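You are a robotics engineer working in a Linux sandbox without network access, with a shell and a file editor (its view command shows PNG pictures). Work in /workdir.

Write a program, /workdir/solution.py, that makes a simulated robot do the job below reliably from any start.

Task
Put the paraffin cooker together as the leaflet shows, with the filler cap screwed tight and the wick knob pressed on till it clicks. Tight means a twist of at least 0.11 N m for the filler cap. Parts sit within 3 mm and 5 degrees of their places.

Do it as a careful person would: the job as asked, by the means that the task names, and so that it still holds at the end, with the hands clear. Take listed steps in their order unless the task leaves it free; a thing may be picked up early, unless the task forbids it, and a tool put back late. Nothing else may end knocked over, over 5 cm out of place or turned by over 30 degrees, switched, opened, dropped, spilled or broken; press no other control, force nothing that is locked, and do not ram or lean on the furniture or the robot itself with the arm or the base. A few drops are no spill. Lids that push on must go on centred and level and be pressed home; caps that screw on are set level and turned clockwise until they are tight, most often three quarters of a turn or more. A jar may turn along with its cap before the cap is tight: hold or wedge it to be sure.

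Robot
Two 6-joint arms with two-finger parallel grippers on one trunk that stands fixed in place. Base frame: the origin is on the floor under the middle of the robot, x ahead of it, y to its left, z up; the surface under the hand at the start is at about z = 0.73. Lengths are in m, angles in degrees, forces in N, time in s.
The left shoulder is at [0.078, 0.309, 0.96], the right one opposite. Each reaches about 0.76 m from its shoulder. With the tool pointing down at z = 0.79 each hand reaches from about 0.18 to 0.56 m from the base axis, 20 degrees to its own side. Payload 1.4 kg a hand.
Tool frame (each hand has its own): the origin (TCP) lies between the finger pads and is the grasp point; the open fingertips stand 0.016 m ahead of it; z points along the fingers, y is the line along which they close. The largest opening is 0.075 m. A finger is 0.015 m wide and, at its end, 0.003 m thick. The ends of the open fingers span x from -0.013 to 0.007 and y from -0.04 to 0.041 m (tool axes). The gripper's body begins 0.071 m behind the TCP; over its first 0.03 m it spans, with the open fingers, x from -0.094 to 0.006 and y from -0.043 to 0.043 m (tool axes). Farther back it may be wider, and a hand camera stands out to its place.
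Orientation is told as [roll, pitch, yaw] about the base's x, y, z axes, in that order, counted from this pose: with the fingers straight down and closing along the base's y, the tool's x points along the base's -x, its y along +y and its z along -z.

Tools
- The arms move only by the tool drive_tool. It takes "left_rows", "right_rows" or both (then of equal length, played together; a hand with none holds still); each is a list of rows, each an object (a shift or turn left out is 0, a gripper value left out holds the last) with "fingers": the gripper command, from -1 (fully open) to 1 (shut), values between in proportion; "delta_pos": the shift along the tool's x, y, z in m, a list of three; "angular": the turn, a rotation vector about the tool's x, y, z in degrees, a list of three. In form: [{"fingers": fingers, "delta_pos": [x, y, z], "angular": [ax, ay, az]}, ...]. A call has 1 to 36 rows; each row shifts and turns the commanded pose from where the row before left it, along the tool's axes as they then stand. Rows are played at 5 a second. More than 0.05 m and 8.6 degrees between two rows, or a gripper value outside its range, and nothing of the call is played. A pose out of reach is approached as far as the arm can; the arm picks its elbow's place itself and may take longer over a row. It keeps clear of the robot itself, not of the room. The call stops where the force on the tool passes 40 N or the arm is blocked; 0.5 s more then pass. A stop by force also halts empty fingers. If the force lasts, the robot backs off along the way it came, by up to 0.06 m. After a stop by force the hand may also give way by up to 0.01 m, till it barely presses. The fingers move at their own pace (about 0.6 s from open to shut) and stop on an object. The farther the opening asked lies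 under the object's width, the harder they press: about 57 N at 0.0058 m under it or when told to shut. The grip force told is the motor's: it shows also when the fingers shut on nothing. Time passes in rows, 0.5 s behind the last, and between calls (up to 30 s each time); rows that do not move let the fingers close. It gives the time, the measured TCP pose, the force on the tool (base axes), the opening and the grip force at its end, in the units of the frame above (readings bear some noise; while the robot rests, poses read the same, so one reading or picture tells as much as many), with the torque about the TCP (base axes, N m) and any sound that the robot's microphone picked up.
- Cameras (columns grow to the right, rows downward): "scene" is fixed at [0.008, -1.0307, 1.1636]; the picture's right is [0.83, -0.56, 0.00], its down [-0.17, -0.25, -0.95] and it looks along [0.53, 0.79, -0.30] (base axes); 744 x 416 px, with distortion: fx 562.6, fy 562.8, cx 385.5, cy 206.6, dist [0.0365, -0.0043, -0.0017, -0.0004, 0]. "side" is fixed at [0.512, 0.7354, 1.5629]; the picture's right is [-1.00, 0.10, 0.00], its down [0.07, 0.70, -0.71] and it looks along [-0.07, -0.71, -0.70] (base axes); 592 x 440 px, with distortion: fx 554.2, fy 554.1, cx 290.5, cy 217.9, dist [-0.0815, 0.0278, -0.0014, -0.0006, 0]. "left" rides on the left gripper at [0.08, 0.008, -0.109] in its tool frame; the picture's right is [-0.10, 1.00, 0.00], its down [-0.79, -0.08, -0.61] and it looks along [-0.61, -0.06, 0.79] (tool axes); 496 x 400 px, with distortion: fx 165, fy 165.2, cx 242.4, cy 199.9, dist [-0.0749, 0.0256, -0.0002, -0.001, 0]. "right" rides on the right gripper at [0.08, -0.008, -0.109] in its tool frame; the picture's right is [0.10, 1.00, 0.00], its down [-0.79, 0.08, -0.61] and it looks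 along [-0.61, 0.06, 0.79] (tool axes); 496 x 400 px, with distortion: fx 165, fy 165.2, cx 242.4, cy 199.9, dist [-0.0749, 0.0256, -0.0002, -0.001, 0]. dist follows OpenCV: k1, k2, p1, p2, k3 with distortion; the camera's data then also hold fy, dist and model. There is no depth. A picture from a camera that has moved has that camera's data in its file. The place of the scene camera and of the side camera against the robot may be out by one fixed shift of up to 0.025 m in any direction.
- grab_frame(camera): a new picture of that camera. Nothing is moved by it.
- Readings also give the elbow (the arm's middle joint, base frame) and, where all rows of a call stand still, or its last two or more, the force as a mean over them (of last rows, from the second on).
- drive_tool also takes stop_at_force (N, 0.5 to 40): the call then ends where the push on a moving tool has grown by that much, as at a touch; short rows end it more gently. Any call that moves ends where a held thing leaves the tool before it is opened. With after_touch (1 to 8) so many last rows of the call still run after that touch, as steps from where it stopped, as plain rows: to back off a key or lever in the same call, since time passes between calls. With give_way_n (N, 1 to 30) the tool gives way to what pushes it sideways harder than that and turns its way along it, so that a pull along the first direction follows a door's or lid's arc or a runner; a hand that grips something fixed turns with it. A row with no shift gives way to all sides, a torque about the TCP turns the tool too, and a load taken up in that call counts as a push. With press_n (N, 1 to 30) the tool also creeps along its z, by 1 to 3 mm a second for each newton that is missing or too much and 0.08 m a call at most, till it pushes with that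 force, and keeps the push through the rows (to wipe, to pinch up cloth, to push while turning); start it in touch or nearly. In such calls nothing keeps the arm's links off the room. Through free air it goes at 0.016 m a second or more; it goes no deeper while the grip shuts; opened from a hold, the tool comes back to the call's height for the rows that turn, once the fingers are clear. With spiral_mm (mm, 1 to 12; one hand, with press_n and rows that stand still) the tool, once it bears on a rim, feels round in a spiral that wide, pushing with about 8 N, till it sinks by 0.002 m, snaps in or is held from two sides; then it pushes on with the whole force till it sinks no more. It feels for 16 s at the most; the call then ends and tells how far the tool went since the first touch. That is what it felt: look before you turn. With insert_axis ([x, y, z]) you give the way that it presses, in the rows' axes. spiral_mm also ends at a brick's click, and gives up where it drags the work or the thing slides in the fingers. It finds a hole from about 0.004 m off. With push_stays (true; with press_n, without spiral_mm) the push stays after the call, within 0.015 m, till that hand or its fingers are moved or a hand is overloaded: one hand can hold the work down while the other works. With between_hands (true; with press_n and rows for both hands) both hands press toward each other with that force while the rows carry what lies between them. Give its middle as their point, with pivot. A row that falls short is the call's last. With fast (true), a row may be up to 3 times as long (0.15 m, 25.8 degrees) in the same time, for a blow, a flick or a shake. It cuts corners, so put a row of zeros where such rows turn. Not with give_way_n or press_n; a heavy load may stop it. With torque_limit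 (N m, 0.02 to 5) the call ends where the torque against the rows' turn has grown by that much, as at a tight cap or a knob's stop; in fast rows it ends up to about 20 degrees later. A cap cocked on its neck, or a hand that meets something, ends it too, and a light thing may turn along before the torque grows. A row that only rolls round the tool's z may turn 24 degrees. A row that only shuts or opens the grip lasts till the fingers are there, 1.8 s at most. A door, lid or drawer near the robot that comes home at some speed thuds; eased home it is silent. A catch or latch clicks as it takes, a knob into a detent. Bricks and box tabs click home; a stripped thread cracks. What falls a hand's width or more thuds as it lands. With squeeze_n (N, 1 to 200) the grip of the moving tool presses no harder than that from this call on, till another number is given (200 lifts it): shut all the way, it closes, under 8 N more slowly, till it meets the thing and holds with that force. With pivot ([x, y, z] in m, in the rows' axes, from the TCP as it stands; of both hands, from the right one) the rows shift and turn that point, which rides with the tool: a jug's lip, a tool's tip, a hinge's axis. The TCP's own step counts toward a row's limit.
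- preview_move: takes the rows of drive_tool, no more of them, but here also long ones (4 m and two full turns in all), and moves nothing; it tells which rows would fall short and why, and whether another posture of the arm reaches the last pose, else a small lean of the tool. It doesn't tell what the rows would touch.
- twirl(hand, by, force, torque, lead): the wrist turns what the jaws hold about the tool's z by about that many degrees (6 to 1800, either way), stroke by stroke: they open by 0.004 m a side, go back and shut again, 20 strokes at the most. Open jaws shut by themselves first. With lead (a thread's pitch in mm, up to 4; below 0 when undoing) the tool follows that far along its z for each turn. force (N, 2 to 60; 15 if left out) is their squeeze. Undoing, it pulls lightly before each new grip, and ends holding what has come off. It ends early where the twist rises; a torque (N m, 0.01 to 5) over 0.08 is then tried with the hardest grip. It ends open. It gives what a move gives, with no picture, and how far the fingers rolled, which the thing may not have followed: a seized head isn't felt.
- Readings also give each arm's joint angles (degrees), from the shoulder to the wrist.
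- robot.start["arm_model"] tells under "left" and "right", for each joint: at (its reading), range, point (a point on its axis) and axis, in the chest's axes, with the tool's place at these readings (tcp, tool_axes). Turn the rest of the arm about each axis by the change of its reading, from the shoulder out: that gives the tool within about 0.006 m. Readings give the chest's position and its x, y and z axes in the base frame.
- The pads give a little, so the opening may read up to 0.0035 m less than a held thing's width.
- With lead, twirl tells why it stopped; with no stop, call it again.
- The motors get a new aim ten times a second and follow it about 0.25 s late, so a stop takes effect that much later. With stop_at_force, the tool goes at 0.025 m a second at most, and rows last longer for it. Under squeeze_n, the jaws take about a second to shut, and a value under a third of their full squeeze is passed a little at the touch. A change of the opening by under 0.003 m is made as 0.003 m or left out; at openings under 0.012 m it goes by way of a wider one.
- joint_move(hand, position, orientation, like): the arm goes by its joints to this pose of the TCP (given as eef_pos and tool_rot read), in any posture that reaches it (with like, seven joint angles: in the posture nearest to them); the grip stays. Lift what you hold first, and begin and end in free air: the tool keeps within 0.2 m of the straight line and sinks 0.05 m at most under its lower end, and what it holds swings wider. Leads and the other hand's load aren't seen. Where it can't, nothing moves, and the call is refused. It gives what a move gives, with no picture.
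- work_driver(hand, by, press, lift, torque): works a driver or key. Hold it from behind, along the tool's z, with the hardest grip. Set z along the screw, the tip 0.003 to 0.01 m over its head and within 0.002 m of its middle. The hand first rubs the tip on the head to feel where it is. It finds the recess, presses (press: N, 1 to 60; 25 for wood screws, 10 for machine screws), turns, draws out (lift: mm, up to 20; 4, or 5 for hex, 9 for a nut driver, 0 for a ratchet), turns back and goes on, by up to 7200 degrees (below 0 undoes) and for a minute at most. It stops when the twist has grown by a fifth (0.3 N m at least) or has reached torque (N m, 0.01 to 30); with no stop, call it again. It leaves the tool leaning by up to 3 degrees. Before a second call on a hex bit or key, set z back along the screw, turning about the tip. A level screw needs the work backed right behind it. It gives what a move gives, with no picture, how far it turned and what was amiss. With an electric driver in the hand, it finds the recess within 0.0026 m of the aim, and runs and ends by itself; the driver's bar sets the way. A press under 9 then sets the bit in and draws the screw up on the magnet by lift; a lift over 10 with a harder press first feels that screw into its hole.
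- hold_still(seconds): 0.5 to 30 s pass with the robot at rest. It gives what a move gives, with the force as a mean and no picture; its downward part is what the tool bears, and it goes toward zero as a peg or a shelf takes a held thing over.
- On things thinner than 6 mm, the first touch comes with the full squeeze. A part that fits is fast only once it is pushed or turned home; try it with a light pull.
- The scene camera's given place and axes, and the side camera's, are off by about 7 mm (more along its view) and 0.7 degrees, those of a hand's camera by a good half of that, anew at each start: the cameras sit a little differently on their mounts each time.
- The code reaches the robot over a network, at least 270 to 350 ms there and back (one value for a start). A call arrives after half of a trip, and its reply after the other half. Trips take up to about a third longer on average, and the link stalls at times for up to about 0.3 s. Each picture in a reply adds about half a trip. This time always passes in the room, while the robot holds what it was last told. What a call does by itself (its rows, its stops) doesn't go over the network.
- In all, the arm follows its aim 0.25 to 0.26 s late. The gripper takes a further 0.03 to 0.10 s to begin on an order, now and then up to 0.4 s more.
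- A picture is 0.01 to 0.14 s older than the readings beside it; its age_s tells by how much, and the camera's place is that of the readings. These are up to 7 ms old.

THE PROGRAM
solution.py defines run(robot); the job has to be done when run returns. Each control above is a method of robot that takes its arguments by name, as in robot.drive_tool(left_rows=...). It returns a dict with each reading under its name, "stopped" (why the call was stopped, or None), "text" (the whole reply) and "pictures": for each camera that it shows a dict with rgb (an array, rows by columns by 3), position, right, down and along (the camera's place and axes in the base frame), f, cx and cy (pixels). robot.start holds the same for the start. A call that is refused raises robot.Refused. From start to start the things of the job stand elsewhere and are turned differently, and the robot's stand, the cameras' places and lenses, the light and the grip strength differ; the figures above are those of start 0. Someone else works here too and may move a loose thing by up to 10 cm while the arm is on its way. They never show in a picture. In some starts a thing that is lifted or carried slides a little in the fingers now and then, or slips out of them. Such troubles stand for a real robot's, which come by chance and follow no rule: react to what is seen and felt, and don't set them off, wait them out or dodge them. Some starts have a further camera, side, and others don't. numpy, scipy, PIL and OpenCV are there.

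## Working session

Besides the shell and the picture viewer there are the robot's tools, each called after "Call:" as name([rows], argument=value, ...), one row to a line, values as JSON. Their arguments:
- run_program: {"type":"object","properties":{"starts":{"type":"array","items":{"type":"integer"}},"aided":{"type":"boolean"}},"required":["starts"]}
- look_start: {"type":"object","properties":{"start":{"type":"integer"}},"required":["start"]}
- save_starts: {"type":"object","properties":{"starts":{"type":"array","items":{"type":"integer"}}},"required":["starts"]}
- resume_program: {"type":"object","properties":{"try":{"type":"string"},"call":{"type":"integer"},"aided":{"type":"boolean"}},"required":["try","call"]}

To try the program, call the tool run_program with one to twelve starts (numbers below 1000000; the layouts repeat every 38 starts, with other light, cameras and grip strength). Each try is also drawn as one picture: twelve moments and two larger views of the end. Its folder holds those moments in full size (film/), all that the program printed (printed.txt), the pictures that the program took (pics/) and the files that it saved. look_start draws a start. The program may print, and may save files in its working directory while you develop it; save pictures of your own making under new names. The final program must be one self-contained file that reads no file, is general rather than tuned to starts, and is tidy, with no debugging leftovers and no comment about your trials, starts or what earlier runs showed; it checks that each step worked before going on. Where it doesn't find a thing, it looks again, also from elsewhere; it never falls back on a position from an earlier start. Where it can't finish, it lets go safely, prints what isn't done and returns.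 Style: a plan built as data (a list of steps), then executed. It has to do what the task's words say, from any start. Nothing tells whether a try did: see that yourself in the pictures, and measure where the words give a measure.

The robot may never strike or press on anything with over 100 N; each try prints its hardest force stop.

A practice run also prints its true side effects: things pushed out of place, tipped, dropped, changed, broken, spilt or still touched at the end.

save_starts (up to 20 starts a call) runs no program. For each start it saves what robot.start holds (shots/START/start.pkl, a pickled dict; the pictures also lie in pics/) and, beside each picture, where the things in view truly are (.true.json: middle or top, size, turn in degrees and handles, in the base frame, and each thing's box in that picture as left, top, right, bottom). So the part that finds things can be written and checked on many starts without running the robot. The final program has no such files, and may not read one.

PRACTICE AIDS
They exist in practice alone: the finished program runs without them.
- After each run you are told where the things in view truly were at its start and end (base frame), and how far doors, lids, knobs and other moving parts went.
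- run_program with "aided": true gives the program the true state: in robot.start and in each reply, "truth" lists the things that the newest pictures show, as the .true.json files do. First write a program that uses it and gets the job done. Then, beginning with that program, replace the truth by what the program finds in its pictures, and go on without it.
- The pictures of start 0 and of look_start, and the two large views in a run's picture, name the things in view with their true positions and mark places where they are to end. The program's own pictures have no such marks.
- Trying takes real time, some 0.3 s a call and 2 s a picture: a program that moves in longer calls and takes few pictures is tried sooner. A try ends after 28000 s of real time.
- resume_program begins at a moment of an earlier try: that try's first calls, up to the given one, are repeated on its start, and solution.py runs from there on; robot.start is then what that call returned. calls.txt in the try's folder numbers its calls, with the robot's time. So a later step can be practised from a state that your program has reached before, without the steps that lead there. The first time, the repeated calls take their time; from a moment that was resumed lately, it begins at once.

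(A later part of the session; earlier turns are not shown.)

```bash
cd /workdir && cat src/scene.py
```

```text
# --------------------------------------------------------------------------- the scene

# Places of the tool from which the table is seen: x, y, heading and lean (degrees).
VIEWS = {'left': [(0.27, 0.40, 15, 12), (0.42, 0.32, 40, 22), (0.35, 0.30, -55, 30), (0.50, 0.20, -30, 28),
                  (0.28, 0.18, -5, 28), (0.36, 0.05, -55, 20), (0.33, 0.00, 25, 18)],
         'right': [(0.25, -0.50, 0, 20), (0.36, -0.48, 30, 33), (0.45, -0.35, -15, 30), (0.33, -0.30, -10, 10),
                   (0.42, -0.28, 45, 15), (0.45, -0.02, 25, 25), (0.30, -0.08, -15, 18)]}
VIEW_HEIGHTS = (0.96, 1.0)
OTHER_VIEWS = [(0.06, 0.05, -20), (-0.03, -0.06, 20)]
WORKTOP = (0.13, 0.85, -0.72, 0.56)
FOUND, FAINT, SHOWN, CLEARLY = 0.27, 0.17, 0.38, 0.47
ON_TABLE, NUDGED, SLID = spread_of(4, 0.1, 0.05, 2), spread_of(4, 0.1, 0.1, 3), spread_of(3, 4, 4, 2)


class Moved(Trouble):
    """A thing has to be looked for."""


def around(place, reach):
    return place[0] - reach, place[0] + reach, place[1] - reach, place[1] + reach


class Scene:
    """What is known about the things on the table, and how more is found out."""

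    def __init__(self, robot, parts):
        self.hands = [Hand(robot, 'left'), Hand(robot, 'right')]
        self.parts = parts
        self.legs = [part for part in parts if part.kind is LEG]
        self.top = next(part for part in parts if part.kind is TOP)
        self.tank, self.rack = Thing('tank', TANK), Thing('leg rack', RACK)
        self.others = [Thing('candle pack', PACK), Thing('leaflet', LEAFLET), Thing('second leaflet', LEAFLET)]
        self.tracker = Tracker(self.hands, [self.tank, self.rack, *parts, *self.others])
        self.trusted, self.doubted, self.table = {self.rack}, [], None
        for hand in self.hands:
            self.tracker.seat_camera(hand.first_shot)

    def other(self, hand):
        return self.hands[hand is self.hands[0]]

    def placed(self, *but):
        return [(t.world, t.kind) for t in self.tracker.known() if t not in but and not isinstance(t.parent, Hand)]

    def room(self, hand, *but, parked=False, extra=()):
        """What is in this hand's way, with the other hand where it is or else parked."""
        other = self.other(hand)
        stand = hand.footing(hand.errors) @ frame(TABLE * UP)
        return Room([*self.placed(*but), *extra, (stand, ROBOT_STAND)],
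                    other.balls(other.rest_joints if parked else other.joints, other.load))

    def go(self, hand, T):
        hand.travel(self.room(hand), hand.joints_for(T))

    def park(self, hand):
        if span(hand.command, hand.chain(hand.rest_joints)[0])[0] > 0.02:
            hand.travel(self.room(hand), hand.rest_joints)

    # ----- following known things

    def shoot(self, hand):
        shot = hand.shoot()
        self.tracker.arrive(hand, shot.reading)
        return shot

    def follow(self, shot, thing, least=0.35, slack=None):
        """Takes in where a picture shows a thing, which may have shifted by about `slack`."""
        fit = self.tracker.measure(shot, thing)
        if slack is not None:
            loose = self.tracker.measure(shot, thing, slack)
            if loose.count >= 15 and loose.quality > max(fit.quality + (0.08 if fit.surprise < 5 else -0.05), 0.45):
                moved = self.rack if thing.parent is self.rack else thing
                self.tracker.loosen(moved, slack, moved.kind.middle)
                fit = loose
        fit.good = fit.count >= 15 and fit.quality > least and fit.surprise < 5
        if fit.good:
            self.tracker.accept(fit)
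        return fit

    def look(self, hand, *wanted):
        """Takes a picture; the wanted things have to be about where they are thought to be."""
        shot, gone = self.shoot(hand), []
        for thing in wanted:
            held, least = isinstance(thing.parent, Hand), 0.25 if thing.fell or thing in self.trusted else 0.35
            fit = self.follow(shot, thing, least, SLID if held else NUDGED)
            if not fit.good and fit.count >= 15 and not held:
                gone.append(thing)
        for thing in (self.tank, *self.parts):
            if thing not in wanted and not thing.lost and thing.parent is None:
                if np.linalg.norm(thing.place - shot.camera[:3, 3]) < 0.36:
                    fit = self.follow(shot, thing, 0.45)
                    if fit.count >= 25 and fit.quality < 0.2 and thing not in self.trusted:
                        gone.append(thing)
        for thing in gone:
            (self.rack if thing.parent is self.rack else thing).lose()
        if gone:
            raise Moved(f'the {gone[0].name} is not where it was')
        return shot

    def settle(self, shots, *things):
        """Fits things to many pictures, the clearest fits first; gives how many were good."""
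        left = [(shot, thing) for shot in shots for thing in things]
        left = [(s, t) for s, t in left if np.linalg.norm(t.place - s.camera[:3, 3]) < 0.42 + 1.5 * t.kind.radius]
        left.sort(key=lambda pair: np.linalg.norm(pair[1].place - pair[0].camera[:3, 3]))
        count = len(left)
        for least in (0.62, 0.55, 0.48, 0.4):
            for shot, thing in list(left):
                self.tracker.arrive(shot.arm, shot.reading)
                if self.follow(shot, thing, least).good:
                    left.remove((shot, thing))
        return count - len(left)

    # ----- finding things

    def views(self, offset=(0, 0, 0)):
        """The views that a free hand can take, shifted by x, y and a turn in degrees."""
        found = []
        for hand in self.hands:
            room = self.room(hand, parked=True)
            for x, y, yaw, lean in VIEWS[hand.name] if hand.held is None else ():
                for z in VIEW_HEIGHTS:
                    T = frame((x + offset[0], y + offset[1], z), attitude((yaw + offset[2]) * DEG, lean * DEG))
                    q, reach = hand.posture(T)
                    if reach > 0 and hand.gap(room, q, hand.load) > 0.012:
                        found.append((hand, T))
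                        break
        return found

    def survey(self, views):
        shots = []
        for hand, T in views:
            self.park(self.other(hand))
            if hand.opening < WIDEST - 0.005:
                hand.jaws(WIDEST)
            with contextlib.suppress(NoWay):
                self.go(hand, T)
                shots.append(self.shoot(hand))
        return shots

    def find_tank(self, shots):
        """Finds the two big green things, and from them how the arms and their cameras are off."""
        places = [T for _, T in likely_places([Clues(shot, []) for shot in shots], GREEN_RING, WORKTOP, 0.01)]
        first = places[0]
        second = next((T for T in places if span(first, T)[0] > 0.17), None)
        if second is None:
            return False
        self.tank.kind, before = BARE_TANK, self.tracker.state()

        def agreement(pair):
            qualities = []
            for thing, T in zip((self.tank, self.top), pair):
                self.tracker.put(thing, None, T, spread_of(12, 0.1, 0.05, 0.1))
            for thing in (self.tank, self.top):
                fits = [self.tracker.measure(shot, thing) for shot in shots]
                qualities += sorted([fit.quality for fit in fits if fit.count > 60] + [0] * 4)[-4:]
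            return np.mean(qualities)

        agreement(max([(first, second), (second, first)], key=agreement))
        good = self.settle(shots, self.tank, self.top)
        self.tank.kind = TANK
        self.find_heading(self.tank, TANK, shots, 360)
        if good > 8 and self.settle(shots, self.tank) > 3:
            return True
        self.tracker.restore(before)
        return False

    def find_heading(self, thing, kind, shots, period):
        """Turns a thing about its axis to where the pictures show its details and the parts on it."""
        clues, turns = [Clues(shot, []) for shot in shots], np.arange(-period / 2, period / 2, 2) * DEG
        shapes = [(kind, np.eye(4)), *((part.kind, part.pose) for part in self.parts
                                       if part.parent is thing and part.kind in (KNOB, CAP))]
        values = [sum(scores(clues, shape, (turned(thing.world, turn) @ pose)[None])[0] for shape, pose in shapes)
                  for turn in turns]
        self.tracker.turn(thing, turns[np.argmax(values)])
        self.tracker.loosen(thing, spread_of(0, 0, 0, 2))
        return max(values)

    def clues(self, thing, shots):
        known = [t for t in self.tracker.known() if thing not in (t, t.parent) and not isinstance(t.parent, Hand)]
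        return [Clues(shot, known) for shot in shots], Room([(t.world, t.kind) for t in known])

    def places_for(self, thing, shots, area, attitudes, least=FOUND):
        """Where the pictures seem to show a thing on the table, clear of the known things; the likeliest first."""
        kind = {RACK: FULL_RACK, TANK: TANK_BODY}.get(thing.kind, thing.kind)
        clues, room = self.clues(thing, shots)
        return [T for value, T in likely_places(clues, kind, area, np.clip(kind.radius / 8, 0.003, 0.005), attitudes)
                if value > least and room.admits(kind, T)]

    def find(self, thing, shots, area=WORKTOP, turns=(0,)):
        """Searches pictures for a thing that stands on the table."""
        least = FAINT if thing is self.tank else FOUND
        places = self.places_for(thing, shots, area, [on_table(0, 0, turn * DEG) for turn in turns], least)
        if not places:
            return False
        self.tracker.put(thing, None, places[0], ON_TABLE)
        if thing.kind in (TANK, POT_STAND):
            self.find_heading(thing, thing.kind, shots, 360 if thing is self.tank else 90)
        if thing is self.rack and self.legs[0].pose is None:
            thing.kind = FULL_RACK
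            self.settle(shots, thing)
            thing.kind = RACK
            for leg, at in zip(self.legs, RACK_HOLES):
                self.tracker.put(leg, thing, frame(np.r_[at, IN_RACK[2]] * MM), spread_of(0.4, 0.2, 0.5, 0.1))
        elif thing not in self.others and not self.settle(shots, thing) and thing is self.tank:
            thing.lose()
        return not thing.lost

    def find_loose(self, part, shots, area, least):
        """Searches pictures for a part that may have fallen over, and checks the likeliest places from near by."""
        attitudes = [T for tilt in part.tilts for T in part.kind.attitudes(tilt)]
        places = [T for T in self.places_for(part, shots, area, attitudes, FAINT) if not self.is_doubted(part, T)]
        for T in places[:3]:
            self.tracker.put(part, None, T, ON_TABLE)
            if self.inspect(part, shots) and part.evidence > least and not self.is_doubted(part, part.world):
                return True
            part.lose()
        return False

    def find_perched(self, part):
        """A part that was lost over a seat may stand on it or in it."""
        last = part.pose
        guesses = [frame(place, rot_z(heading(last))) for place in part.perches
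                   if np.linalg.norm((place - part.place)[:2]) < part.kind.radius + 0.02]
        if guesses:
            part.perches = []
            self.tracker.put(part, None, guesses[0], ON_TABLE)
            if not self.inspect(part, guesses=guesses):
                part.pose = last
        return not part.lost

    def doubt(self, part):
        """A fallen part is looked for anew; if it was shown but faintly, that is first done elsewhere."""
        if part.fell:
            if part.evidence < CLEARLY:
                self.doubted.append(apply(part.world, part.kind.middle))
            part.lose()

    def is_doubted(self, part, T):
        return any(np.linalg.norm(apply(T, part.kind.middle) - place) < 0.04 for place in self.doubted)

    def close_views(self, part):
        """Up to three views of a part from near by and from different sides."""
        kind, options, views = part.kind, [], []
        middle, axis = apply(part.world, kind.middle), part.world[:3, 2]
        for hand in (hand for hand in self.hands if hand.held is None):
            room, load = self.room(hand, parked=True), hand.bare(WIDEST)
            for yaw, lean in itertools.product(np.arange(-120, 121, 30) * DEG, np.array([0, 20, 40, 60]) * DEG):
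                for far in kind.size + np.array([0.05, 0.09, 0.14]):
                    T = frame(middle, attitude(yaw, lean)) @ frame(-far * UP)
                    strain = hand.strain(room, [T], load, 6)
                    if np.isfinite(strain):
                        camera = T @ hand.eye
                        side = unit(camera[:3, 3] - middle)
                        outline = apply(inverse(camera) @ part.world, kind.balls[:, :3])
                        cost = (0.3 * strain + 15 * far + 4 * self.tracker.covered(camera, outline, part).mean()
                                - 2 * abs(side @ axis) * bool(kind.falls.rim))
                        options.append((cost, side, hand, T))
                        break
        while options and len(views) < 3:
            _, side, hand, T = min(options, key=lambda option: option[0])
            views.append((hand, T))
            options = [(cost + 3 * max(side @ other - 0.5, 0) + (by is not hand), other, by, T)
                       for cost, other, by, T in options if side @ other < 0.97]
        return sorted(views, key=lambda view: view[0].side)

    def inspect(self, part, shots=(), guesses=()):
        """Tells from near by how a part stands or lies, about where it is thought to be; or else it is lost."""
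        expected = part.world
        shots = self.survey(self.close_views(part)) or shots
        part.lose()
        (clues, room), before = self.clues(part, shots), self.tracker.state()
        verdicts = [(*self.weigh(part, T, clues, before), T[:3, 2] @ expected[:3, 2])
                    for T in guesses or self.guesses(part, clues, room)]
        value, state, _ = max(verdicts, key=lambda verdict: verdict[0] + 0.01 * verdict[2], default=(0, before, 0))
        self.tracker.restore(state if value > SHOWN else before)
        part.evidence = value
        return value > SHOWN

    def lose_pushed(self, part):
        """Loose parts that stood where a fallen part lies now must have been pushed away."""
        for other in self.parts:
            if other is not part and other.parent is None and not other.lost:
                x, y, z = apply(inverse(part.world), other.balls[:, :3]).T
                if np.any((np.hypot(x, y) < part.kind.radius - 0.004) & (z > 0.004) & (z < part.kind.height - 0.004)):
                    other.lose(fell=True)

    @staticmethod
    def guesses(part, clues, room):
        """The likeliest frame for each way in which a part may rest on the table near its last place."""
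        kind, area, guesses = part.kind, around(apply(part.world, part.kind.middle), 0.039), []
        for tilt in part.tilts:
            for _, T in likely_places(clues, kind, area, 0.002, kind.attitudes(tilt))[:1]:
                guesses.append(T)
                if np.sin(tilt) > 0.9 and not kind.falls.reversible:
                    guesses.append(on_table(*apply(T, kind.middle)[:2], heading(T) + np.pi) @ kind.resting(tilt))
        return [T for T in guesses if room.admits(kind, T)]

    def weigh(self, part, T, clues, before):
        """How well pictures show a part near the frame T, and the tracker's state with it there."""
        kind, shots = part.kind, [c.shot for c in clues]
        self.tracker.restore(before)
        self.tracker.put(part, None, T, np.zeros(6))
        self.tracker.loosen(part, spread_of(max(3, kind.radius / MM / 12), 0.5, 1, 6), kind.middle)
        self.settle(shots, part)
        fits = [self.tracker.measure(shot, part) for shot in shots]
        edges = sum(fit.quality * fit.count for fit in fits) / (sum(fit.count for fit in fits) + 25)
        marks = np.concatenate([c.marks_seen(kind, part.world) for c in clues])
        contrast, facing = np.transpose([c.rim_seen(kind, part.world) for c in clues])
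        rim = np.clip(facing @ (contrast - 0.2) / (facing.sum() + 0.2), -0.1, 0.15)
        value = edges + 0.4 * (marks - 0.5).sum() / (len(marks) + 5) + rim - 0.04 * (T[2, 2] < -0.9)
        return value, self.tracker.state()

    def look_for(self, thing):
        """Looks for a thing where it was last and near there, then all over the table from other places."""
        def search(views, area, least):
            if thing.kind.falls.grips:
                return self.find_loose(thing, self.survey(views), area, least)
            return self.find(thing, self.survey(views), area, range(-80, 91, 10) if thing is self.rack else (0,))

        if thing.pose is not None:
            if self.find_perched(thing):
                return
            last = np.r_[thing.place[:2], TABLE]

            def clearness(view):
                X = apply(inverse(view[1] @ view[0].eye), last + np.array(ring(0.08, 0, 0, 8))[:, :3])
                return (~view[0].first_shot.blocked(X) / (X * X).sum(1)).sum()

            views = sorted(self.views(), key=clearness)[-3:]
            if search(sorted(views, key=lambda view: view[0].side), around(last, 0.16), SHOWN):
                if np.linalg.norm((thing.place - last)[:2]) < 0.005:
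                    self.trusted.add(thing)
                return
        if not any(search(self.views(offset), WORKTOP, least) for offset, least in zip(OTHER_VIEWS, (CLEARLY, SHOWN))):
            self.doubted.clear()
            raise Trouble(f'the {thing.name} is not to be found')

    def take_stock(self):
        """Finds everything on the table."""
        shots = []
        for offset in [(0, 0, 0), *OTHER_VIEWS]:
            shots += self.survey(self.views(offset))
            if self.find_tank(shots):
                break
        else:
            raise Trouble('the tank is not to be found')
        pack, *leaflets = self.others
        for leaflet in leaflets:
            self.find(leaflet, shots, (0.5, 1.0, -0.4, 1.0))
        loose = [part for part in self.parts if part.kind not in (TOP, LEG)]
        for thing in [self.rack, pack, *sorted(loose, key=lambda part: -part.kind.radius)]:
            self.find(thing, shots)
        self.find_lost()
        self.table = ConvexHull([thing.place[:2] for thing in (self.tank, *self.parts)]).equations

    def find_lost(self):
        for thing in (self.tank, self.rack, *self.parts):
            if thing.lost:
                self.look_for(thing)
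                if thing.lies and thing.evidence > CLEARLY:
                    self.lose_pushed(thing)
        for part in self.parts:
            if part.lost:
                self.look_for(part)
```

```bash
cd /workdir && grep -h "slipped out" runs/02[3459]_*/printed.txt | sed 's/.*the \(.*\) slipped.*/\1/' | sed 's/leg ./leg/' | sort | uniq -c; echo; grep -h "slipped out" runs/0[01]*/printed.txt runs/02[012]_*/printed.txt | sed 's/.*the \(.*\) slipped.*/\1/' | sed 's/leg ./leg/' | sort | uniq -c; for r in runs/02[3459]_*; do grep -H "left the tool" $r/out.txt | cut -c1-140; done
```

```text
      3 burner jacket
      1 cooker top
      1 filler strainer
      1 inner flame tube
      2 leg
      2 pot stand
      1 wick carrier
      2 wick knob

      3 burner jacket
      7 cooker top
      1 flame spreader
      2 inner flame tube
      1 outer flame tube
      1 pot stand
      1 wick carrier
runs/023_start1004/out.txt:[355]    SAYS stopped in row 5 (right hand): the held thing left the tool; the commanded pose is now the measured
runs/023_start1005/out.txt:[295]    SAYS stopped in row 6 (left hand): the held thing left the tool; the commanded pose is now the measured 
runs/023_start1007/out.txt:[248]    SAYS stopped in row 5 (right hand): the held thing left the tool; the commanded pose is now the measured
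runs/023_start1007/out.txt:[527]    SAYS stopped in row 21 (right hand): the held thing left the tool; the commanded pose is now the measure
runs/023_start1010/out.txt:[74]    SAYS heard: thud | stopped in row 11 (left hand): the held thing left the tool; the commanded pose is now
runs/023_start1010/out.txt:[127]    SAYS stopped in row 6 (left hand): the held thing left the tool; the commanded pose is now the measured 
runs/023_start1010/out.txt:[635]    SAYS stopped in row 1 (left hand): the held thing left the tool; the commanded pose is now the measured 
runs/024_start1013/out.txt:[194]    SAYS stopped in row 5 (right hand): the held thing left the tool; the commanded pose is now the measured
runs/025_start1027/out.txt:[637]    SAYS heard: thud | stopped in row 13 (right hand): the held thing left the tool; the commanded pose is n
runs/025_start1031/out.txt:[601]    SAYS stopped in row 5 (right hand): the held thing left the tool; the commanded pose is now the measured
runs/025_start1034/out.txt:[355]    SAYS stopped in row 7 (right hand): the held thing left the tool; the commanded pose is now the measured
runs/029_start1036/out.txt:[41]    SAYS stopped in row 5 (left hand): the held thing left the tool; the commanded pose is now the measured o
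runs/029_start1038/out.txt:[313]    SAYS heard: thud | stopped in row 9 (right hand): the held thing left the tool; the commanded pose is no
runs/029_start1039/out.txt:[468]    SAYS heard: thud | stopped in row 31 (left hand): the held thing left the tool; the commanded pose is no
```

```bash
cd /workdir && grep -n "SAYS" runs/029_start1038/out.txt | tail -12 | cut -c1-420; tail -5 runs/029_start1038/out.txt | cut -c1-300; cat src/arm.py
```

```text
28:[103]    SAYS heard: snap
55:[193]    SAYS stopped in row 3 (left hand): the torque grew by the amount asked; the commanded pose is now the measured one
105:[313]    SAYS heard: thud | stopped in row 9 (right hand): the held thing left the tool; the commanded pose is now the measured one
108:[314]    SAYS heard: thud
112:[370]    SAYS right hand out of reach, approached as far as the arm can: row 12 (row 12: the arm would meet the robot's body; short by 0.005 m and 6.0 degrees)
140:[477]    SAYS left hand out of reach, approached as far as the arm can: row 12 (row 12: the arm would meet the robot's body; short by 0.007 m and 7.0 degrees)
164:[659]    SAYS right hand out of reach, approached as far as the arm can: row 12 (row 12: the arm would meet the robot's body; short by 0.006 m and 7.0 degrees)
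[621]  inspect burner jacket False 0.17/0 0.13/90 [ 190. -627.   50.] t90 h-0 None
[628]  inspect burner jacket False 0.17/0 0.14/90 [ 210. -632.   50.] t90 h-0 None
[659]    SAYS right hand out of reach, approached as far as the arm can: row 12 (row 12: the arm would meet the robot's body; short by 0.006 m and 7.0 degrees)
[659] PRINT Stopped: the right hand was stopped on its way. Not done: put in burner jacket, put in flame spreader, put in leg 1, put in leg 2, put in leg 3, put in leg 4, put in cooker top, put in pot stand
[660] END t 1768 real 2644
# --------------------------------------------------------------------------- the arms

UPPER, FORE, LINK, NOSE, OFFSET, BEND = 0.264, 0.2523, 0.074, 0.1664, 0.044, 13.76 * DEG
DOWN = np.diag([-1.0, 1.0, -1.0])
LOWEST = np.array([-140, -80, 22, -85, -84, -113]) * DEG
HIGHEST = np.array([140, 115, 170, 85, 84, 113]) * DEG
STRETCHED = 28 * DEG  # the elbow's true angle under which the arm gets unsteady
STIFFNESS = np.array([400, 400, 220, 18, 18, 18])  # N m / rad


def attitude(yaw, lean):
    """The tool's axes, fingers closing on a level line and leaning away from the camera."""
    return rot_z(yaw) @ rot_y(-lean) @ DOWN


class Arm:
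    """Kinematics of one arm, and its errors as the tracker has estimated them.

    `errors` holds the joints' offsets (6), the base's shift and turn (6), the give of four joints
    under their load (4), the camera's seat (6) and what is left over in the present pose (6).
    """

    SPREAD = np.r_[np.array([1.2, 1.2, 1.2, 2.8, 1.8, 2.3]) * DEG, 0.03, 0.015, 0.006,
                   np.array([0.7, 1.0, 1.2]) * DEG, np.array([0.1, 0.2, 0.5, 0.3]) * DEG,
                   0.0025, 0.003, 0.006, np.full(3, 0.4 * DEG), np.full(3, 0.0006), np.full(3, 0.2 * DEG)]
    SEAT, REST = slice(16, 22), slice(22, 28)

    def __init__(self, name):
        self.name = name
        self.side = 1 if name == 'left' else -1
        self.base = np.array([0.06, 0.3 * self.side, 0.96])
        self.errors = np.zeros(28)
        self.errors[12:16] = np.array([0.03, 0.12, 0.5, 0.3]) * DEG
        self.slots = self.mount = self.reading = self.seen_at = None
        self.opening = 0.075

    def chain(self, q):
        """The tool's frame and the places of shoulder, elbow and the two wrist joints."""
        A = rot_z(q[0])
        joints = [self.base + 0.02 * A[:, 0]]
        for a, length in ((q[1], UPPER), (q[1] + q[2] - BEND, FORE), (q[1] + q[2] + q[3], LINK)):
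            joints.append(joints[-1] + length * (np.sin(a) * A[:, 0] + np.cos(a) * UP))
        R = A @ rot_y(q[1] + q[2] + q[3] - np.pi) @ rot_x(q[4]) @ DOWN @ rot_z(q[5])
        return frame(joints[-1] + NOSE * R[:, 2] + OFFSET * R[:, 0], R), np.array(joints)

    def solve(self, T):
        """Joint angles for a tool frame, and their least room to a limit (below 0: out of reach)."""
        R = T[:3, :3]
        w = T[:3, 3] - NOSE * R[:, 2] - OFFSET * R[:, 0] - self.base
        bearing = np.arctan2(w[1], w[0])
        local = rot_z(-bearing) @ R
        sway = np.arcsin(np.clip(local[1, 2], -1, 1))
        pitch = np.arctan2(local[0, 2], local[2, 2]) % (2 * np.pi)
        M = (rot_y(pitch - np.pi) @ rot_x(sway) @ DOWN).T @ local
        r, z = np.hypot(w[0], w[1]) - 0.02 - LINK * np.sin(pitch), w[2] - LINK * np.cos(pitch)
        cosine = (r * r + z * z - UPPER ** 2 - FORE ** 2) / (2 * UPPER * FORE)
        fold = np.arccos(np.clip(cosine, -1, 1))
        lift = np.arctan2(r, z) - np.arctan2(FORE * np.sin(fold), UPPER + FORE * np.cos(fold))
        q = np.array([bearing, lift, fold + BEND, pitch - lift - fold - BEND, sway, np.arctan2(M[1, 0], M[0, 0])])
        return q, self.room(q) - max(abs(cosine) - 1, 0) * 10

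    @staticmethod
    def room(q):
        """The least angle to a joint's limit; near full stretch the elbow's counts for less."""
        return min(((q - LOWEST) * [1, 1, 0.3, 1, 1, 1]).min(), (HIGHEST - q).min())

    def footing(self, errors):
        return frame(self.base) @ nudge(errors[6:12]) @ frame(-self.base)

    def actual(self, reading, errors=None):
        """Where the tool truly is when it reads so."""
        e = self.errors if errors is None else errors
        q = self.solve(reading)[0]
        tool, joints = self.chain(q)
        centres = np.r_[(joints[:-1] + joints[1:]) / 2, [joints[3], apply(tool, (-0.04, 0, -0.09))]]
        weights = -9.81 * np.array([1.5, 1.0, 0.45, 0.4, 0.7])[:, None] * UP
        across = rot_z(q[0])[:, 1]
        axes = (across, across, across, rot_z(q[0]) @ rot_y(q[1] + q[2] + q[3] - np.pi)[:, 0])
        load = np.array([np.cross(centres[j:] - joints[j], weights[j:]).sum(0) @ axes[j] for j in range(4)])
        bent = q + e[:6] + np.r_[0, e[12:16] * (load - [8.0, 5.0, 0.4, 0.0]), 0]
        return self.footing(e) @ self.chain(bent)[0] @ inverse(tool) @ reading @ nudge(e[self.REST])

    def reading_for(self, T):
        """What the tool has to read in order to be truly at T."""
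        reading = T
        for _ in range(3):
            reading = reading @ inverse(self.actual(reading)) @ T
        return reading

    def posture(self, T):
        """Roughly the joint readings that put the tool truly at T, and their room to the limits."""
        q, room = self.solve(inverse(self.footing(self.errors)) @ T)
        q = q - self.errors[:6]
        if room < -5 * DEG:
            return q, room
        stretch = self.solve(T)[0][2] - STRETCHED if q[2] < 75 * DEG else np.inf
        return q, min(self.room(q), room + 5 * DEG, 0.3 * stretch)

    def balls(self, q, load):
        """Balls that fill the forearm, the wrist's motor and `load` (in the tool frame) at these joint readings."""
        q = q + self.errors[:6]
        tool, joints = self.chain(q)
        motor = joints[3] + rot_z(q[0]) @ rot_y(q[1] + q[2] + q[3]) @ (-0.06, 0, 0)
        links = [joints[1], (joints[1] + joints[2]) / 2, joints[2], joints[3], motor]
        places = apply(self.footing(self.errors), np.r_[apply(tool, load[:, :3]), links])
        return np.c_[places, np.r_[load[:, 3], np.full(len(links), 0.045)]]

    @property
    def tool(self):
        return self.actual(self.reading)

    @property
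    def eye(self):
        """The camera's frame in the tool's."""
        return self.mount @ nudge(self.errors[self.SEAT])
```

```bash
cd /workdir && grep -H "out of reach" runs/02[3-9]_*/out.txt | grep SAYS | cut -c1-230 | head -20; sed -n 364,374p runs/029_start1038/calls.txt; ls runs/029_start1038 runs/029_start1038/pics | head -30; cat src/devlog.py | head -60
```

```text
runs/028_start1030/out.txt:[235]    SAYS right hand out of reach, approached as far as the arm can: row 12 (row 12: the arm would meet the robot's body; short by 0.005 m and 5.0 degrees)
runs/029_start1038/out.txt:[370]    SAYS right hand out of reach, approached as far as the arm can: row 12 (row 12: the arm would meet the robot's body; short by 0.005 m and 6.0 degrees)
runs/029_start1038/out.txt:[477]    SAYS left hand out of reach, approached as far as the arm can: row 12 (row 12: the arm would meet the robot's body; short by 0.007 m and 7.0 degrees)
runs/029_start1038/out.txt:[659]    SAYS right hand out of reach, approached as far as the arm can: row 12 (row 12: the arm would meet the robot's body; short by 0.006 m and 7.0 degrees)
364 730.5 s drive_tool
365 730.8 s grab_frame
366 734.3 s drive_tool
367 734.7 s grab_frame
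368 770.5 s drive_tool
369 770.9 s grab_frame
370 774.4 s drive_tool
371 804.3 s drive_tool
372 804.7 s grab_frame
373 808.6 s drive_tool
374 813.3 s drive_tool
runs/029_start1038:
calls.txt
film
film.png
out.txt
pics
printed.txt
shots.pkl
solution.py

runs/029_start1038/pics:
000_left.json
000_left.png
000_right.json
000_right.png
000_scene.json
000_scene.png
000_side.json
000_side.png
003_left.json
003_left.png
006_left.json
006_left.png
009_left.json
009_left.png
011_left.json
011_left.png
014_left.json
014_left.png
016_left.json
import pickle, time, sys, traceback
np.set_printoptions(precision=1, suppress=True, linewidth=200)
OUT = open('out.txt', 'w', buffering=1); SHOTS = []; CALLS = [0]; STATE = {'t': 0, 'truth': {}}; T0 = time.time()
def log(*a): print(f'[{CALLS[0]}]', *a, file=OUT)
def _wrap(cls, name, after=None, before=None):
    f = getattr(cls, name)
    def g(self, *a, **k):
        if before: before(self, *a, **k)
        r = f(self, *a, **k)
        if after: after(self, r, *a, **k)
        return r
    setattr(cls, name, g)
class Counted:
    def __init__(s, r): s._r = r; s.start = r.start; s.Refused = r.Refused; s.last = r.start
    def __getattr__(s, n):
        f = getattr(s._r, n)
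        def g(*a, **k):
            if n != 'preview_move': flush()
            if CALLS[0] > STATE.get('most', 1500): raise SystemError('too many calls')
            CALLS[0] += 1; r = f(*a, **k); s.last = r
            if 'time' in r: STATE['t'] = r['time']
            if r.get('truth') and n == 'grab_frame': STATE['truth'] = r['truth']
            odd = [l for l in r['text'].split('\n') if not (l.startswith(('left_', 'right_', 'chest', 'time')) or 'joints allow' in l)]
            odd = [l for l in odd if not l.startswith('stops so far')]
            if odd and n != 'grab_frame': log('   SAYS', ' | '.join(odd)[:300])
            return r
        return g
def short(t): return t.name.split()[0][:5] if 'tube' in t.name else t.name.replace('leg ', 'leg').split()[-1][:5]
def _shot(self, shot, hand):
    SHOTS.append(dict(n=CALLS[0], hand=hand.name, shot=shot, fits=[], truth=STATE['truth']))
def flush(final=False):
    job = STATE.get('job')
    if job and SHOTS and 'shot' in SHOTS[-1]:
        e = SHOTS[-1]; sh = e.pop('shot'); p = sh.picture
        e.update(png=cv2.imencode('.png', p.rgb.astype('u1'))[1], focal=p.focal, centre=p.centre, dist=p.dist, told=p.told, cam=sh.camera, reading=sh.reading, opening=sh.arm.opening, eye=sh.arm.eye,
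                 things={t.name: t.world for t in job.tracker.known()}, errors=sh.arm.errors.copy())
        if e['fits'] and len(e['fits']) < 20: log('   look', e['n'], e['hand'], ' '.join(e['fits']))
def _meas(self, fit, shot, thing, slack=None):
    if SHOTS and 'shot' in SHOTS[-1] and fit.count >= 10:
        SHOTS[-1]['fits'].append(f"{short(thing)}{'~' if slack is not None else ''}:{fit.count}/{fit.quality:.2f}/{fit.surprise:.1f}")
_wrap(Scene, 'shoot', after=_shot)
_wrap(Scene, '__init__', after=lambda s, r, *a: STATE.update(job=s))
_wrap(Tracker, 'measure', after=_meas)
def rel(job, part, at=None):
    T = inverse(job.tank.world) @ part.world
    return f"{(T[:3,3]-(0 if at is None else at))/MM} tilt {T[:2,2]/DEG} yaw {heading(T)/DEG:.0f}"
def true_of(t):
    c = [x for x in STATE['truth'] if x['name'] == {'tank': 'cooker tank'}.get(t.name, 'cooker leg' if t.kind is LEG else t.name)]
    return min(c, key=lambda x: np.linalg.norm(t.place[:2] - x['centre'][:2])) if c and t.pose is not None else None
def errs(job, *things):
    o = []
    for t in things or job.tracker.known():
        x = true_of(t)
        if x: o.append(f"{short(t)}{np.round(np.r_[t.place[:2] - x['centre'][:2], t.place[2] - x['foot_top_z'][0]] / MM).astype(int).tolist()}".replace(' ', '') + (f"/{wrap(heading(t.world) / DEG - x['yaw'] - 90, 90):.0f}" if t.kind.keyed else '') + (f"T{x['tilt']}" if x['tilt'] else ''))
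    return ' '.join(o)
def feel(h): return f"lag {h.lag / MM} F {h.force} Mz {h.moment[2]:.2f} open {h.opening / MM:.1f}"
def held(h): return (rel(STATE['job'], h.held) if h.held and STATE['job'].tank.pose is not None else f'z {h.tool[2, 3] / MM - 730:.1f}') + ' ' + feel(h)
def stamp(): return f"t {STATE['t']:.0f} real {time.time() - T0:.0f}"
def arms(job): return ' | '.join(f"{h.errors[:6] / DEG} {h.errors[6:9] / MM} {h.errors[9:12] / DEG} {h.errors[16:19] / MM}" for h in job.hands)
_wrap(Scene, 'take_stock', after=lambda s, r: log('STOCK', stamp(), errs(s), 'missing', [t.name for t in s.tracker.things if t.lost], '\n   ', arms(s)))
```

```bash
cd /workdir && ls runs/029_start1047/film | head -30; grep -n "pot stand" -A14 runs/029_start1047/out.txt | tail -32 | cut -c1-250; sed -n 60,106p src/devlog.py; grep -n "POT_STAND\b" -A7 src/parts.py; grep -n "^TOP" -A8 src/parts.py
```

```text
00_0s.png
01_38s.png
02_93s.png
03_141s.png
04_178s.png
05_254s.png
06_317s.png
07_438s.png
08_541s.png
09_749s.png
10_880s.png
11_1013s.png
182:[544] == put in pot stand t 961 real 1749
183:[544]  take pot stand right lean 35 yaw 0 cost 2.9
184-[547]    look 547 right stand:343/0.72/1.4 stand~:343/0.72/0.3 tank:105/0.61/1.0
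185-[551]    look 551 right stand:297/0.70/1.4 stand~:296/0.70/0.6 tank:86/0.59/0.8
186-[555]  taken [-29.4  -0.   51.6] lag [-2.1 -0.1 -1.1] F [ 0.7 -0.4 -3.3] Mz 0.03 open 5.6 
187-[555]  set_down tank [0. 0. 0.]
188-[557]    look 557 right tank:122/0.53/2.5 tank~:121/0.53/0.7 stand:251/0.58/1.8 stand~:251/0.57/0.5
189-[560]    look 560 right tank:124/0.55/0.7 tank~:120/0.54/0.3
190-[566]  let_go [  0.1  -0.4 179.9] tilt [-0.1 -0. ] yaw -0 lag [1.7 0.1 0.8] F [ 0.3 -0.3 -1.9] Mz 0.02 open 5.6
191-[571]    seen [0.54, 0.24]
192-[571]    look 571 right tank:103/0.45/2.2 tank~:104/0.52/0.7 stand:320/0.24/3.0 stand:304/0.54/1.3
193-[572]    offset [ 1.6  0.7 14.5]
194-[572]    look 572 right top:177/0.65/1.1 stand:294/0.52/1.3
195-[573] END t 1013 real 1794
_wrap(Scene, 'take_stock', after=lambda s, r: log('STOCK', stamp(), errs(s), 'missing', [t.name for t in s.tracker.things if t.lost], '\n   ', arms(s)))
_wrap(Scene, 'look_for', before=lambda s, t: log('LOOK FOR', t.name), after=lambda s, r, t: log('found', t.place, errs(s, t)))
_wrap(Job, 'carry_out', before=lambda s, step: log('==', step.action, step.name, stamp()))
_wrap(Handling, 'take', before=lambda s, p, w: log(' take', p.name, w.hand.name, f'lean {w.lean / DEG:.0f} yaw {w.yaw / DEG:.0f} cost {w.cost:.1f}'),
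      after=lambda s, r, p, w: log(' taken', p.pose[:3, 3] / MM, feel(w.hand), errs(s, p)))
_wrap(Handling, 'set_down', before=lambda s, h, seat: log(' set_down', seat.base and seat.base.name, seat.at / MM))
_wrap(Handling, 'let_go', before=lambda s, h, seat: log(' let_go', held(h)))
_wrap(Handling, 'tipping_plan', after=lambda s, r, p, *a: log(' tip', p.name, p.place / MM, f'tilt {tilt_of(p.world) / DEG:.0f} to', r and (f'{tilt_of(r[0].landing) / DEG:.0f} at {r[1].at / MM}'), errs(s, p), stamp()))
_wrap(Handling, 'rake_plan', after=lambda s, r, p, seat: r and log(' rake', p.name, p.place / MM, 'to', r[0] / MM, r[1].name, f'lean {np.arccos(-r[4][2, 2]) / DEG:.0f}'))
_wrap(Handling, 'rake', after=lambda s, r, p, *a: log(' raked', p.place / MM, errs(s, p)))
_wrap(Handling, 'shove', before=lambda s, p, shift, h, T: log(' shove', p.name, shift / MM, h.name, f'lean {np.arccos(-T[2, 2]) / DEG:.0f} yaw {heading(T) / DEG:.0f}'))
_wrap(Hand, 'slide', after=lambda h, r, *a, **k: STATE.get('dragging') and log('   slide', r, h.tool[:3, 3] / MM, feel(h)))
def pose_of(p): return f"{np.round(apply(p.world, p.kind.middle) / MM - [0, 0, 730])} t{tilt_of(p.world) / DEG:.0f} h{heading(p.world) / DEG:.0f}"
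def true_pose(p):
    x = true_of(p)
    return x and f"true {np.round(np.array(x['centre']) / MM - [0, 0, 730])} t{x['tilt']}"
_wrap(Scene, 'weigh', after=lambda s, r, p, *a: STATE.setdefault('w', []).append(f'{r[0]:.2f}/{tilt_of(p.world) / DEG:.0f}'))
_wrap(Scene, 'inspect', after=lambda s, r, p, *a, **k: log(' inspect', p.name, r, *STATE.pop('w', []), pose_of(p), true_pose(p)))
_wrap(Hand, 'lower', after=lambda h, r, T: r or log('   lower', r, held(h)))
_wrap(Hand, 'touch_down', after=lambda h, r, *a: r or log('   touch', held(h)))
_wrap(Handling, 'caught_on_rim', after=lambda s, r, h, seat: log('   rim', held(h)))
def _put(s, r, part, step):
    flush(); x = true_of(part); k = true_of(s.tank)
    if x and k: log(' TRUE', part.name, np.round(rot_z(-(k['yaw'] + 90) * DEG)[:2, :2] @ np.subtract(x['centre'][:2], k['centre'][:2]) / MM), round(x['foot_top_z'][0] / MM - 730), 'tilt', x['tilt'], 'yaw', x['yaw'] - k['yaw'], errs(s, s.tank))
_wrap(Job, 'heights_seen', after=lambda s, r, *a: log('   seen', np.round(r, 2).tolist()))
_wrap(Job, 'offset_seen', after=lambda s, r, h, p: log('   offset', (p.place - s.top.place) / MM))
_wrap(Job, 'put_in', after=_put)
_wrap(Job, 'click', after=_put)
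_wrap(Job, 'screw', after=_put)
_wrap(Hand, 'play', after=lambda h, r, *a, **k: STATE.get('twisting') and log('   twist', r, f'yaw {heading(h.tool) / DEG:.0f}', feel(h)))
_tw = Job.twist_cap
def _twist(*a):
    STATE['twisting'] = True; r = _tw(*a); STATE['twisting'] = False; return r
Job.twist_cap = staticmethod(_twist)
_print = print
def print(*a, **k):
    if 'file' not in k: log('PRINT', *a)
    _print(*a, **k)
def dump():
    flush(); pickle.dump(SHOTS, open('shots.pkl', 'wb'))
_run = run
def run(robot):
    try:
        _run(Counted(robot))
    except Exception:
        log(traceback.format_exc()); _print(traceback.format_exc()[-600:])
    log('END', stamp()); dump()
157:POT_STAND = Kind(92.5, 30.5, [Lathe([(83.8, 0), (92.5, 0), (92.5, 6.6), (83.8, 6.6), (83.8, 0)], 'ssss.', DARK),
158-                              *(box((32.4, -2.7, 0), (86.8, 2.7, 29.6), k * np.pi / 2, DARK) for k in range(4))],
159-                 ring(88.5, 4, DARK, 12), bulk=[(0, 0, 85, 92.5, 0, 8.5)],
160-                 slabs=[((33, -3, 0), (87, 3, 30.5)), ((-87, -3, 0), (-33, 3, 30.5)),
161-                        ((-3, 33, 0), (3, 87, 30.5)), ((-3, -87, 0), (3, -33, 30.5))],
162-                 grips=[Grip(6, 8, ahead=x, square=True) for x in (-50, 45)], keyed=True)
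163-RACK_BLOCK = box((-89, -17, 0), (89, 17, 28))
164-RACK = Kind(92, 28, [RACK_BLOCK, *(Lathe([(7.5, 28), (6.4, 28), (6.4, 20)], '.c.', ANY, at) for at in RACK_HOLES)],
151:TOP = Kind(99, 28, [Lathe([(56.2, 12.7), (98.8, 11.2), (98.8, 28.2), (96, 28.2), (96, 14.6), (56.2, 14.6),
152-                           (56.2, 12.7)], 'sSs..s.', GREEN)], ring(77, 15, GREEN, 12),
153-           bulk=[(0, 0, 55, 99, 0, 15), (0, 0, 95, 99, 0, 28)],
154-           grips=[Grip(44, 3, aside=y) for y in (-77, 77)], keyed=True)
155:TOP_SOCKETS = Kind(90, 12, [Lathe([(0, 0), (9.6, 0), (9.6, 11.6)], '.S.', DARK, at) for at in SOCKETS])
156:TOP_ASIDE = Kind(99, 28, [*TOP_SOCKETS.solids, Lathe([(0, 11.6), (98.5, 11.6), (98.5, 28.5), (0, 28.5)], '.Ss.', DARK)])
157-POT_STAND = Kind(92.5, 30.5, [Lathe([(83.8, 0), (92.5, 0), (92.5, 6.6), (83.8, 6.6), (83.8, 0)], 'ssss.', DARK),
158-                              *(box((32.4, -2.7, 0), (86.8, 2.7, 29.6), k * np.pi / 2, DARK) for k in range(4))],
159-                 ring(88.5, 4, DARK, 12), bulk=[(0, 0, 85, 92.5, 0, 8.5)],
160-                 slabs=[((33, -3, 0), (87, 3, 30.5)), ((-87, -3, 0), (-33, 3, 30.5)),
161-                        ((-3, 33, 0), (3, 87, 30.5)), ((-3, -87, 0), (3, -33, 30.5))],
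162-                 grips=[Grip(6, 8, ahead=x, square=True) for x in (-50, 45)], keyed=True)
163-RACK_BLOCK = box((-89, -17, 0), (89, 17, 28))
164-RACK = Kind(92, 28, [RACK_BLOCK, *(Lathe([(7.5, 28), (6.4, 28), (6.4, 20)], '.c.', ANY, at) for at in RACK_HOLES)],
```

```bash
cd /workdir && for r in runs/029_*; do echo "$(basename $r) $(sed -n '/== put in pot stand/,$p' $r/out.txt | grep -E 'take |let_go|offset|PRINT' | sed -E 's/^\[[0-9]+\] +//; s/take pot stand //; s/ cost.*//; s/ tilt \[[^]]*\] yaw/ y/; s/ F \[.*//; s/PRINT.*/!!/; s/ +/ /g' | tr '\n' '|')"; done; grep -h "TRUE pot stand\|TRUE cooker top" runs/02[0-2]_*/out.txt runs/01[6-9]_*/out.txt | cut -c1-80 | sed -E 's/^\[[0-9]+\] +//' | sort | awk '{print}' | head -70
```

```text
029_start1036 right lean 35 yaw 0|let_go [ -1. 0.4 180.1] y 0 lag [ 0.1 -1. 1.3]|offset [-2.2 0.8 14.5]|!!|right lean 35 yaw 0|let_go [ -1.7 0.5 180. ] y 0 lag [-0.8 -0.2 1. ]|offset [-0.7 -0.3 14.7]|
029_start1037 right lean 35 yaw 0|let_go [ -0.7 0.3 180. ] y -0 lag [ 1.3 -1.1 1.1]|offset [ 0.2 0.1 15. ]|
029_start1038 
029_start1039 right lean 28 yaw 0|let_go [ -1.9 0.7 179.9] y 0 lag [-0.7 -0.7 1.1]|offset [-2.1 0.9 14.3]|!!|right lean 42 yaw 0|let_go [ 0.4 0.5 179. ] y -0 lag [1.7 0.2 0.2]|offset [ 1. -0.1 14.8]|
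029_start1040 right lean 28 yaw 0|let_go [ -1.3 -0. 179.5] y 0 lag [ 1.8 -0.8 0.4]|offset [ 1. -0.5 15.1]|
029_start1041 right lean 28 yaw 0|let_go [ 0.2 0.2 179.7] y -0 lag [1.7 0.3 0.6]|offset [ 1.1 1.2 14.8]|
029_start1042 right lean 35 yaw 0|let_go [ -0.5 0.3 180.3] y -0 lag [0.9 0.2 1.4]|offset [-0.1 0.2 14.6]|
029_start1043 right lean 28 yaw 0|let_go [ 0.2 1.1 179.4] y -0 lag [2.4 1. 0.2]|offset [ 1. 0.8 14.9]|
029_start1044 right lean 28 yaw 0|let_go [ -0.6 -0.1 178.7] y -0 lag [ 0.4 0.4 -0.1]|offset [-0.8 -0. 15.1]|
029_start1045 right lean 28 yaw 0|let_go [ -0.4 0.3 180. ] y 0 lag [ 1. -0.3 0.8]|offset [ 0.6 0.5 14.5]|
029_start1046 right lean 35 yaw 0|let_go [ -1.1 0.1 179.9] y 0 lag [0.4 0.4 1.1]|offset [ 0. -0.6 14.7]|
029_start1047 right lean 35 yaw 0|let_go [ 0.1 -0.4 179.9] y -0 lag [1.7 0.1 0.8]|offset [ 1.6 0.7 14.5]|
TRUE cooker top [ 1. -1.] 163 tilt 0 yaw 0.0 tank[1,-1,0]/-0
TRUE cooker top [-0.  1.] 163 tilt 0 yaw -179.0 tank[2,-1,0]/0
TRUE cooker top [-0. -1.] 163 tilt 0 yaw 0.0 tank[0,0,0]/-0
TRUE cooker top [-0. -1.] 163 tilt 0 yaw 0.0 tank[2,0,0]/0
TRUE cooker top [0. 0.] 163 tilt 0 yaw -269.0 tank[-1,0,0]/0
TRUE cooker top [0. 0.] 163 tilt 0 yaw -90.0 tank[1,1,0]/0
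TRUE cooker top [0. 0.] 163 tilt 0 yaw 0.0 tank[-3,-2,0]/-0
TRUE cooker top [0. 0.] 163 tilt 0 yaw 0.0 tank[0,-1,0]/-0
TRUE cooker top [0. 0.] 163 tilt 0 yaw 0.0 tank[0,-1,0]/0
TRUE cooker top [0. 0.] 163 tilt 0 yaw 0.0 tank[0,-1,0]/1
TRUE cooker top [0. 0.] 163 tilt 0 yaw 0.0 tank[0,-2,0]/-0
TRUE cooker top [0. 0.] 163 tilt 0 yaw 0.0 tank[0,-2,0]/-1
TRUE cooker top [0. 0.] 163 tilt 0 yaw 0.0 tank[0,1,0]/0
TRUE cooker top [0. 0.] 163 tilt 0 yaw 0.0 tank[0,2,0]/1
TRUE cooker top [0. 0.] 163 tilt 0 yaw 0.0 tank[1,3,0]/1
TRUE cooker top [0. 0.] 163 tilt 0 yaw 0.0 tank[2,-1,0]/-0
TRUE cooker top [0. 0.] 163 tilt 0 yaw 0.0 tank[2,0,0]/1
TRUE cooker top [0. 0.] 163 tilt 0 yaw 0.0 tank[2,1,0]/0
TRUE cooker top [0. 0.] 163 tilt 0 yaw 0.0 tank[2,2,0]/1
TRUE cooker top [0. 0.] 163 tilt 0 yaw 0.0 tank[3,1,0]/0
TRUE cooker top [0. 0.] 163 tilt 0 yaw 1.0 tank[-2,0,0]/-1
TRUE cooker top [0. 0.] 163 tilt 0 yaw 180.0 tank[0,2,0]/1
TRUE cooker top [0. 0.] 163 tilt 0 yaw 90.0 tank[0,-1,0]/0
TRUE cooker top [0. 0.] 163 tilt 0 yaw 90.0 tank[2,1,0]/-0
TRUE cooker top [1. 0.] 163 tilt 0 yaw 0.0 tank[-1,0,0]/-1
TRUE cooker top [1. 0.] 163 tilt 0 yaw 0.0 tank[2,1,0]/-0
TRUE cooker top [1. 0.] 163 tilt 0 yaw 0.0 tank[3,0,0]/-0
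TRUE cooker top [1. 0.] 163 tilt 0 yaw 0.0 tank[3,0,0]/0
TRUE pot stand [ 1. -0.] 178 tilt 0 yaw 0.0 tank[-1,-1,-1]/-0
TRUE pot stand [ 1. -0.] 178 tilt 0 yaw 0.0 tank[0,0,0]/0
TRUE pot stand [ 2. -0.] 178 tilt 0 yaw 0.0 tank[0,3,0]/1
TRUE pot stand [-0.  1.] 178 tilt 0 yaw 0.0 tank[0,-1,0]/1
TRUE pot stand [-0.  2.] 178 tilt 0 yaw 179.0 tank[2,1,0]/-1
TRUE pot stand [-0. -1.] 178 tilt 0 yaw 0.0 tank[-1,0,0]/-0
TRUE pot stand [-0. -1.] 178 tilt 0 yaw 0.0 tank[0,0,0]/0
TRUE pot stand [-1.  2.] 178 tilt 0 yaw -270.0 tank[-1,1,0]/1
TRUE pot stand [-1.  2.] 178 tilt 0 yaw 1.0 tank[2,0,0]/0
TRUE pot stand [-1. -0.] 178 tilt 0 yaw 0.0 tank[2,-1,0]/-0
TRUE pot stand [-1. -1.] 178 tilt 0 yaw 1.0 tank[2,-1,0]/-1
TRUE pot stand [-2. -0.] 178 tilt 0 yaw -1.0 tank[-1,0,0]/-1
TRUE pot stand [0. 0.] 178 tilt 0 yaw 0.0 tank[-2,0,0]/-0
TRUE pot stand [0. 0.] 178 tilt 0 yaw 0.0 tank[0,-2,0]/-0
TRUE pot stand [0. 0.] 178 tilt 0 yaw 0.0 tank[1,1,0]/0
TRUE pot stand [0. 0.] 178 tilt 0 yaw 0.0 tank[3,0,0]/-0
TRUE pot stand [0. 0.] 178 tilt 0 yaw 90.0 tank[2,0,0]/0
TRUE pot stand [0. 1.] 178 tilt 0 yaw 0.0 tank[1,1,0]/0
TRUE pot stand [1. 0.] 178 tilt 0 yaw 0.0 tank[0,-1,0]/-0
TRUE pot stand [1. 1.] 178 tilt 0 yaw 0.0 tank[2,1,0]/0
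TRUE pot stand [2. 0.] 178 tilt 0 yaw 0.0 tank[0,1,0]/1
TRUE pot stand [2. 1.] 178 tilt 0 yaw 0.0 tank[2,0,0]/0
TRUE pot stand [2. 2.] 177 tilt 0 yaw 0.0 tank[-2,-2,0]/1
TRUE pot stand [2. 2.] 178 tilt 0 yaw 0.0 tank[0,2,0]/1
TRUE pot stand [2. 2.] 178 tilt 0 yaw 0.0 tank[1,1,0]/0
TRUE pot stand [2. 2.] 178 tilt 0 yaw 1.0 tank[3,0,0]/0
TRUE pot stand [3. 0.] 178 tilt 0 yaw 0.0 tank[1,-1,0]/0
TRUE pot stand [3. 1.] 178 tilt 0 yaw -1.0 tank[1,-2,0]/-1
```

```bash
cd /workdir && for r in runs/01[6-9]_* runs/02[0-2]_*; do if grep -q "TRUE pot stand" $r/out.txt && grep -q "offset" $r/out.txt; then echo "$(basename $r) $(grep 'TRUE cooker top' $r/out.txt | tail -1 | sed -E 's/.*top (\[[^]]*\]).*/top \1/') $(sed -n '/== put in pot stand/,$p' $r/out.txt | grep -E 'take |offset|TRUE' | tail -3 | sed -E 's/^\[[0-9]+\] +//; s/take pot stand //; s/ cost.*//; s/ 17[0-9] tilt.*//; s/ +/ /g' | tr '\n' '|')"; fi; done; for r in runs/02[45]_*; do echo -n "$(grep -h 'offset' $r/out.txt | sed -E 's/.*offset //; s/ +/ /g' | tr '\n' ' ') ; "; done
```

```text
020_start107 top [1. 0.] right lean 35 yaw 0|offset [-0.3 0.3 12.8]|TRUE pot stand [0. 0.]|
020_start202 top [0. 0.] right lean 28 yaw 0|offset [-0.2 -0.5 12.5]|TRUE pot stand [0. 0.]|
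020_start203 top [0. 0.] right lean 28 yaw 0|offset [ 1.1 -0.1 12.7]|TRUE pot stand [0. 0.]|
020_start206 top [0. 0.] right lean 35 yaw 0|offset [ 1.8 0.2 12.3]|TRUE pot stand [-0. 1.]|
020_start209 top [0. 0.] right lean 48 yaw 0|offset [ 2.1 0.1 11.8]|TRUE pot stand [ 1. -0.]|
020_start211 top [0. 0.] right lean 48 yaw 0|offset [ 1.7 0.3 12.2]|TRUE pot stand [0. 0.]|
020_start216 top [-0. -1.] right lean 28 yaw 0|offset [ 1.7 0.3 13.1]|TRUE pot stand [-0. -1.]|
020_start52 top [0. 0.] right lean 28 yaw 0|offset [ 1.7 0.1 12.8]|TRUE pot stand [ 1. -0.]|
020_start60 top [0. 0.] right lean 42 yaw 0|offset [ 1.4 0.8 12.1]|TRUE pot stand [0. 1.]|
020_start83 top [-0. -1.] right lean 42 yaw 0|offset [ 1.5 1.4 12.3]|TRUE pot stand [1. 1.]|
[ 0.5 -0. 14.7]  ; [-0.6 -0.3 14.9]  ; [-0.2 -0.6 14.4]  ; [-1.1 0.5 14.6]  ; [-0.2 1.2 14.8]  ; [-0.1 1.2 14.9]  ; [ 0.1 1. 15. ]  ; [-0.8 0.2 14.3]  ; [-0.4 1.2 14.8]  ; [ 0.6 1.4 14.9]  ; [-1.1 -3.9 15.6] [-1.5 1.1 15. ]  ; [ 0.1 0.7 14.6]  ; [-1.7 0.6 14.8]  ; [-1.1 0.1 14.9]  ; [ 1.9 -0.4 14.2]  ; [ 0.5 0.6 14.3]  ; [ 1. 1.2 15. ]  ; [ 1.8 0.6 14.7]  ;  ; [ 0.2 -0.4 14.8]  ; [-0.2 1.4 15.2]  ; [ 1.1 1.4 14.9]  ;  ; [-0.7 1.4 14.3]  ; 
```

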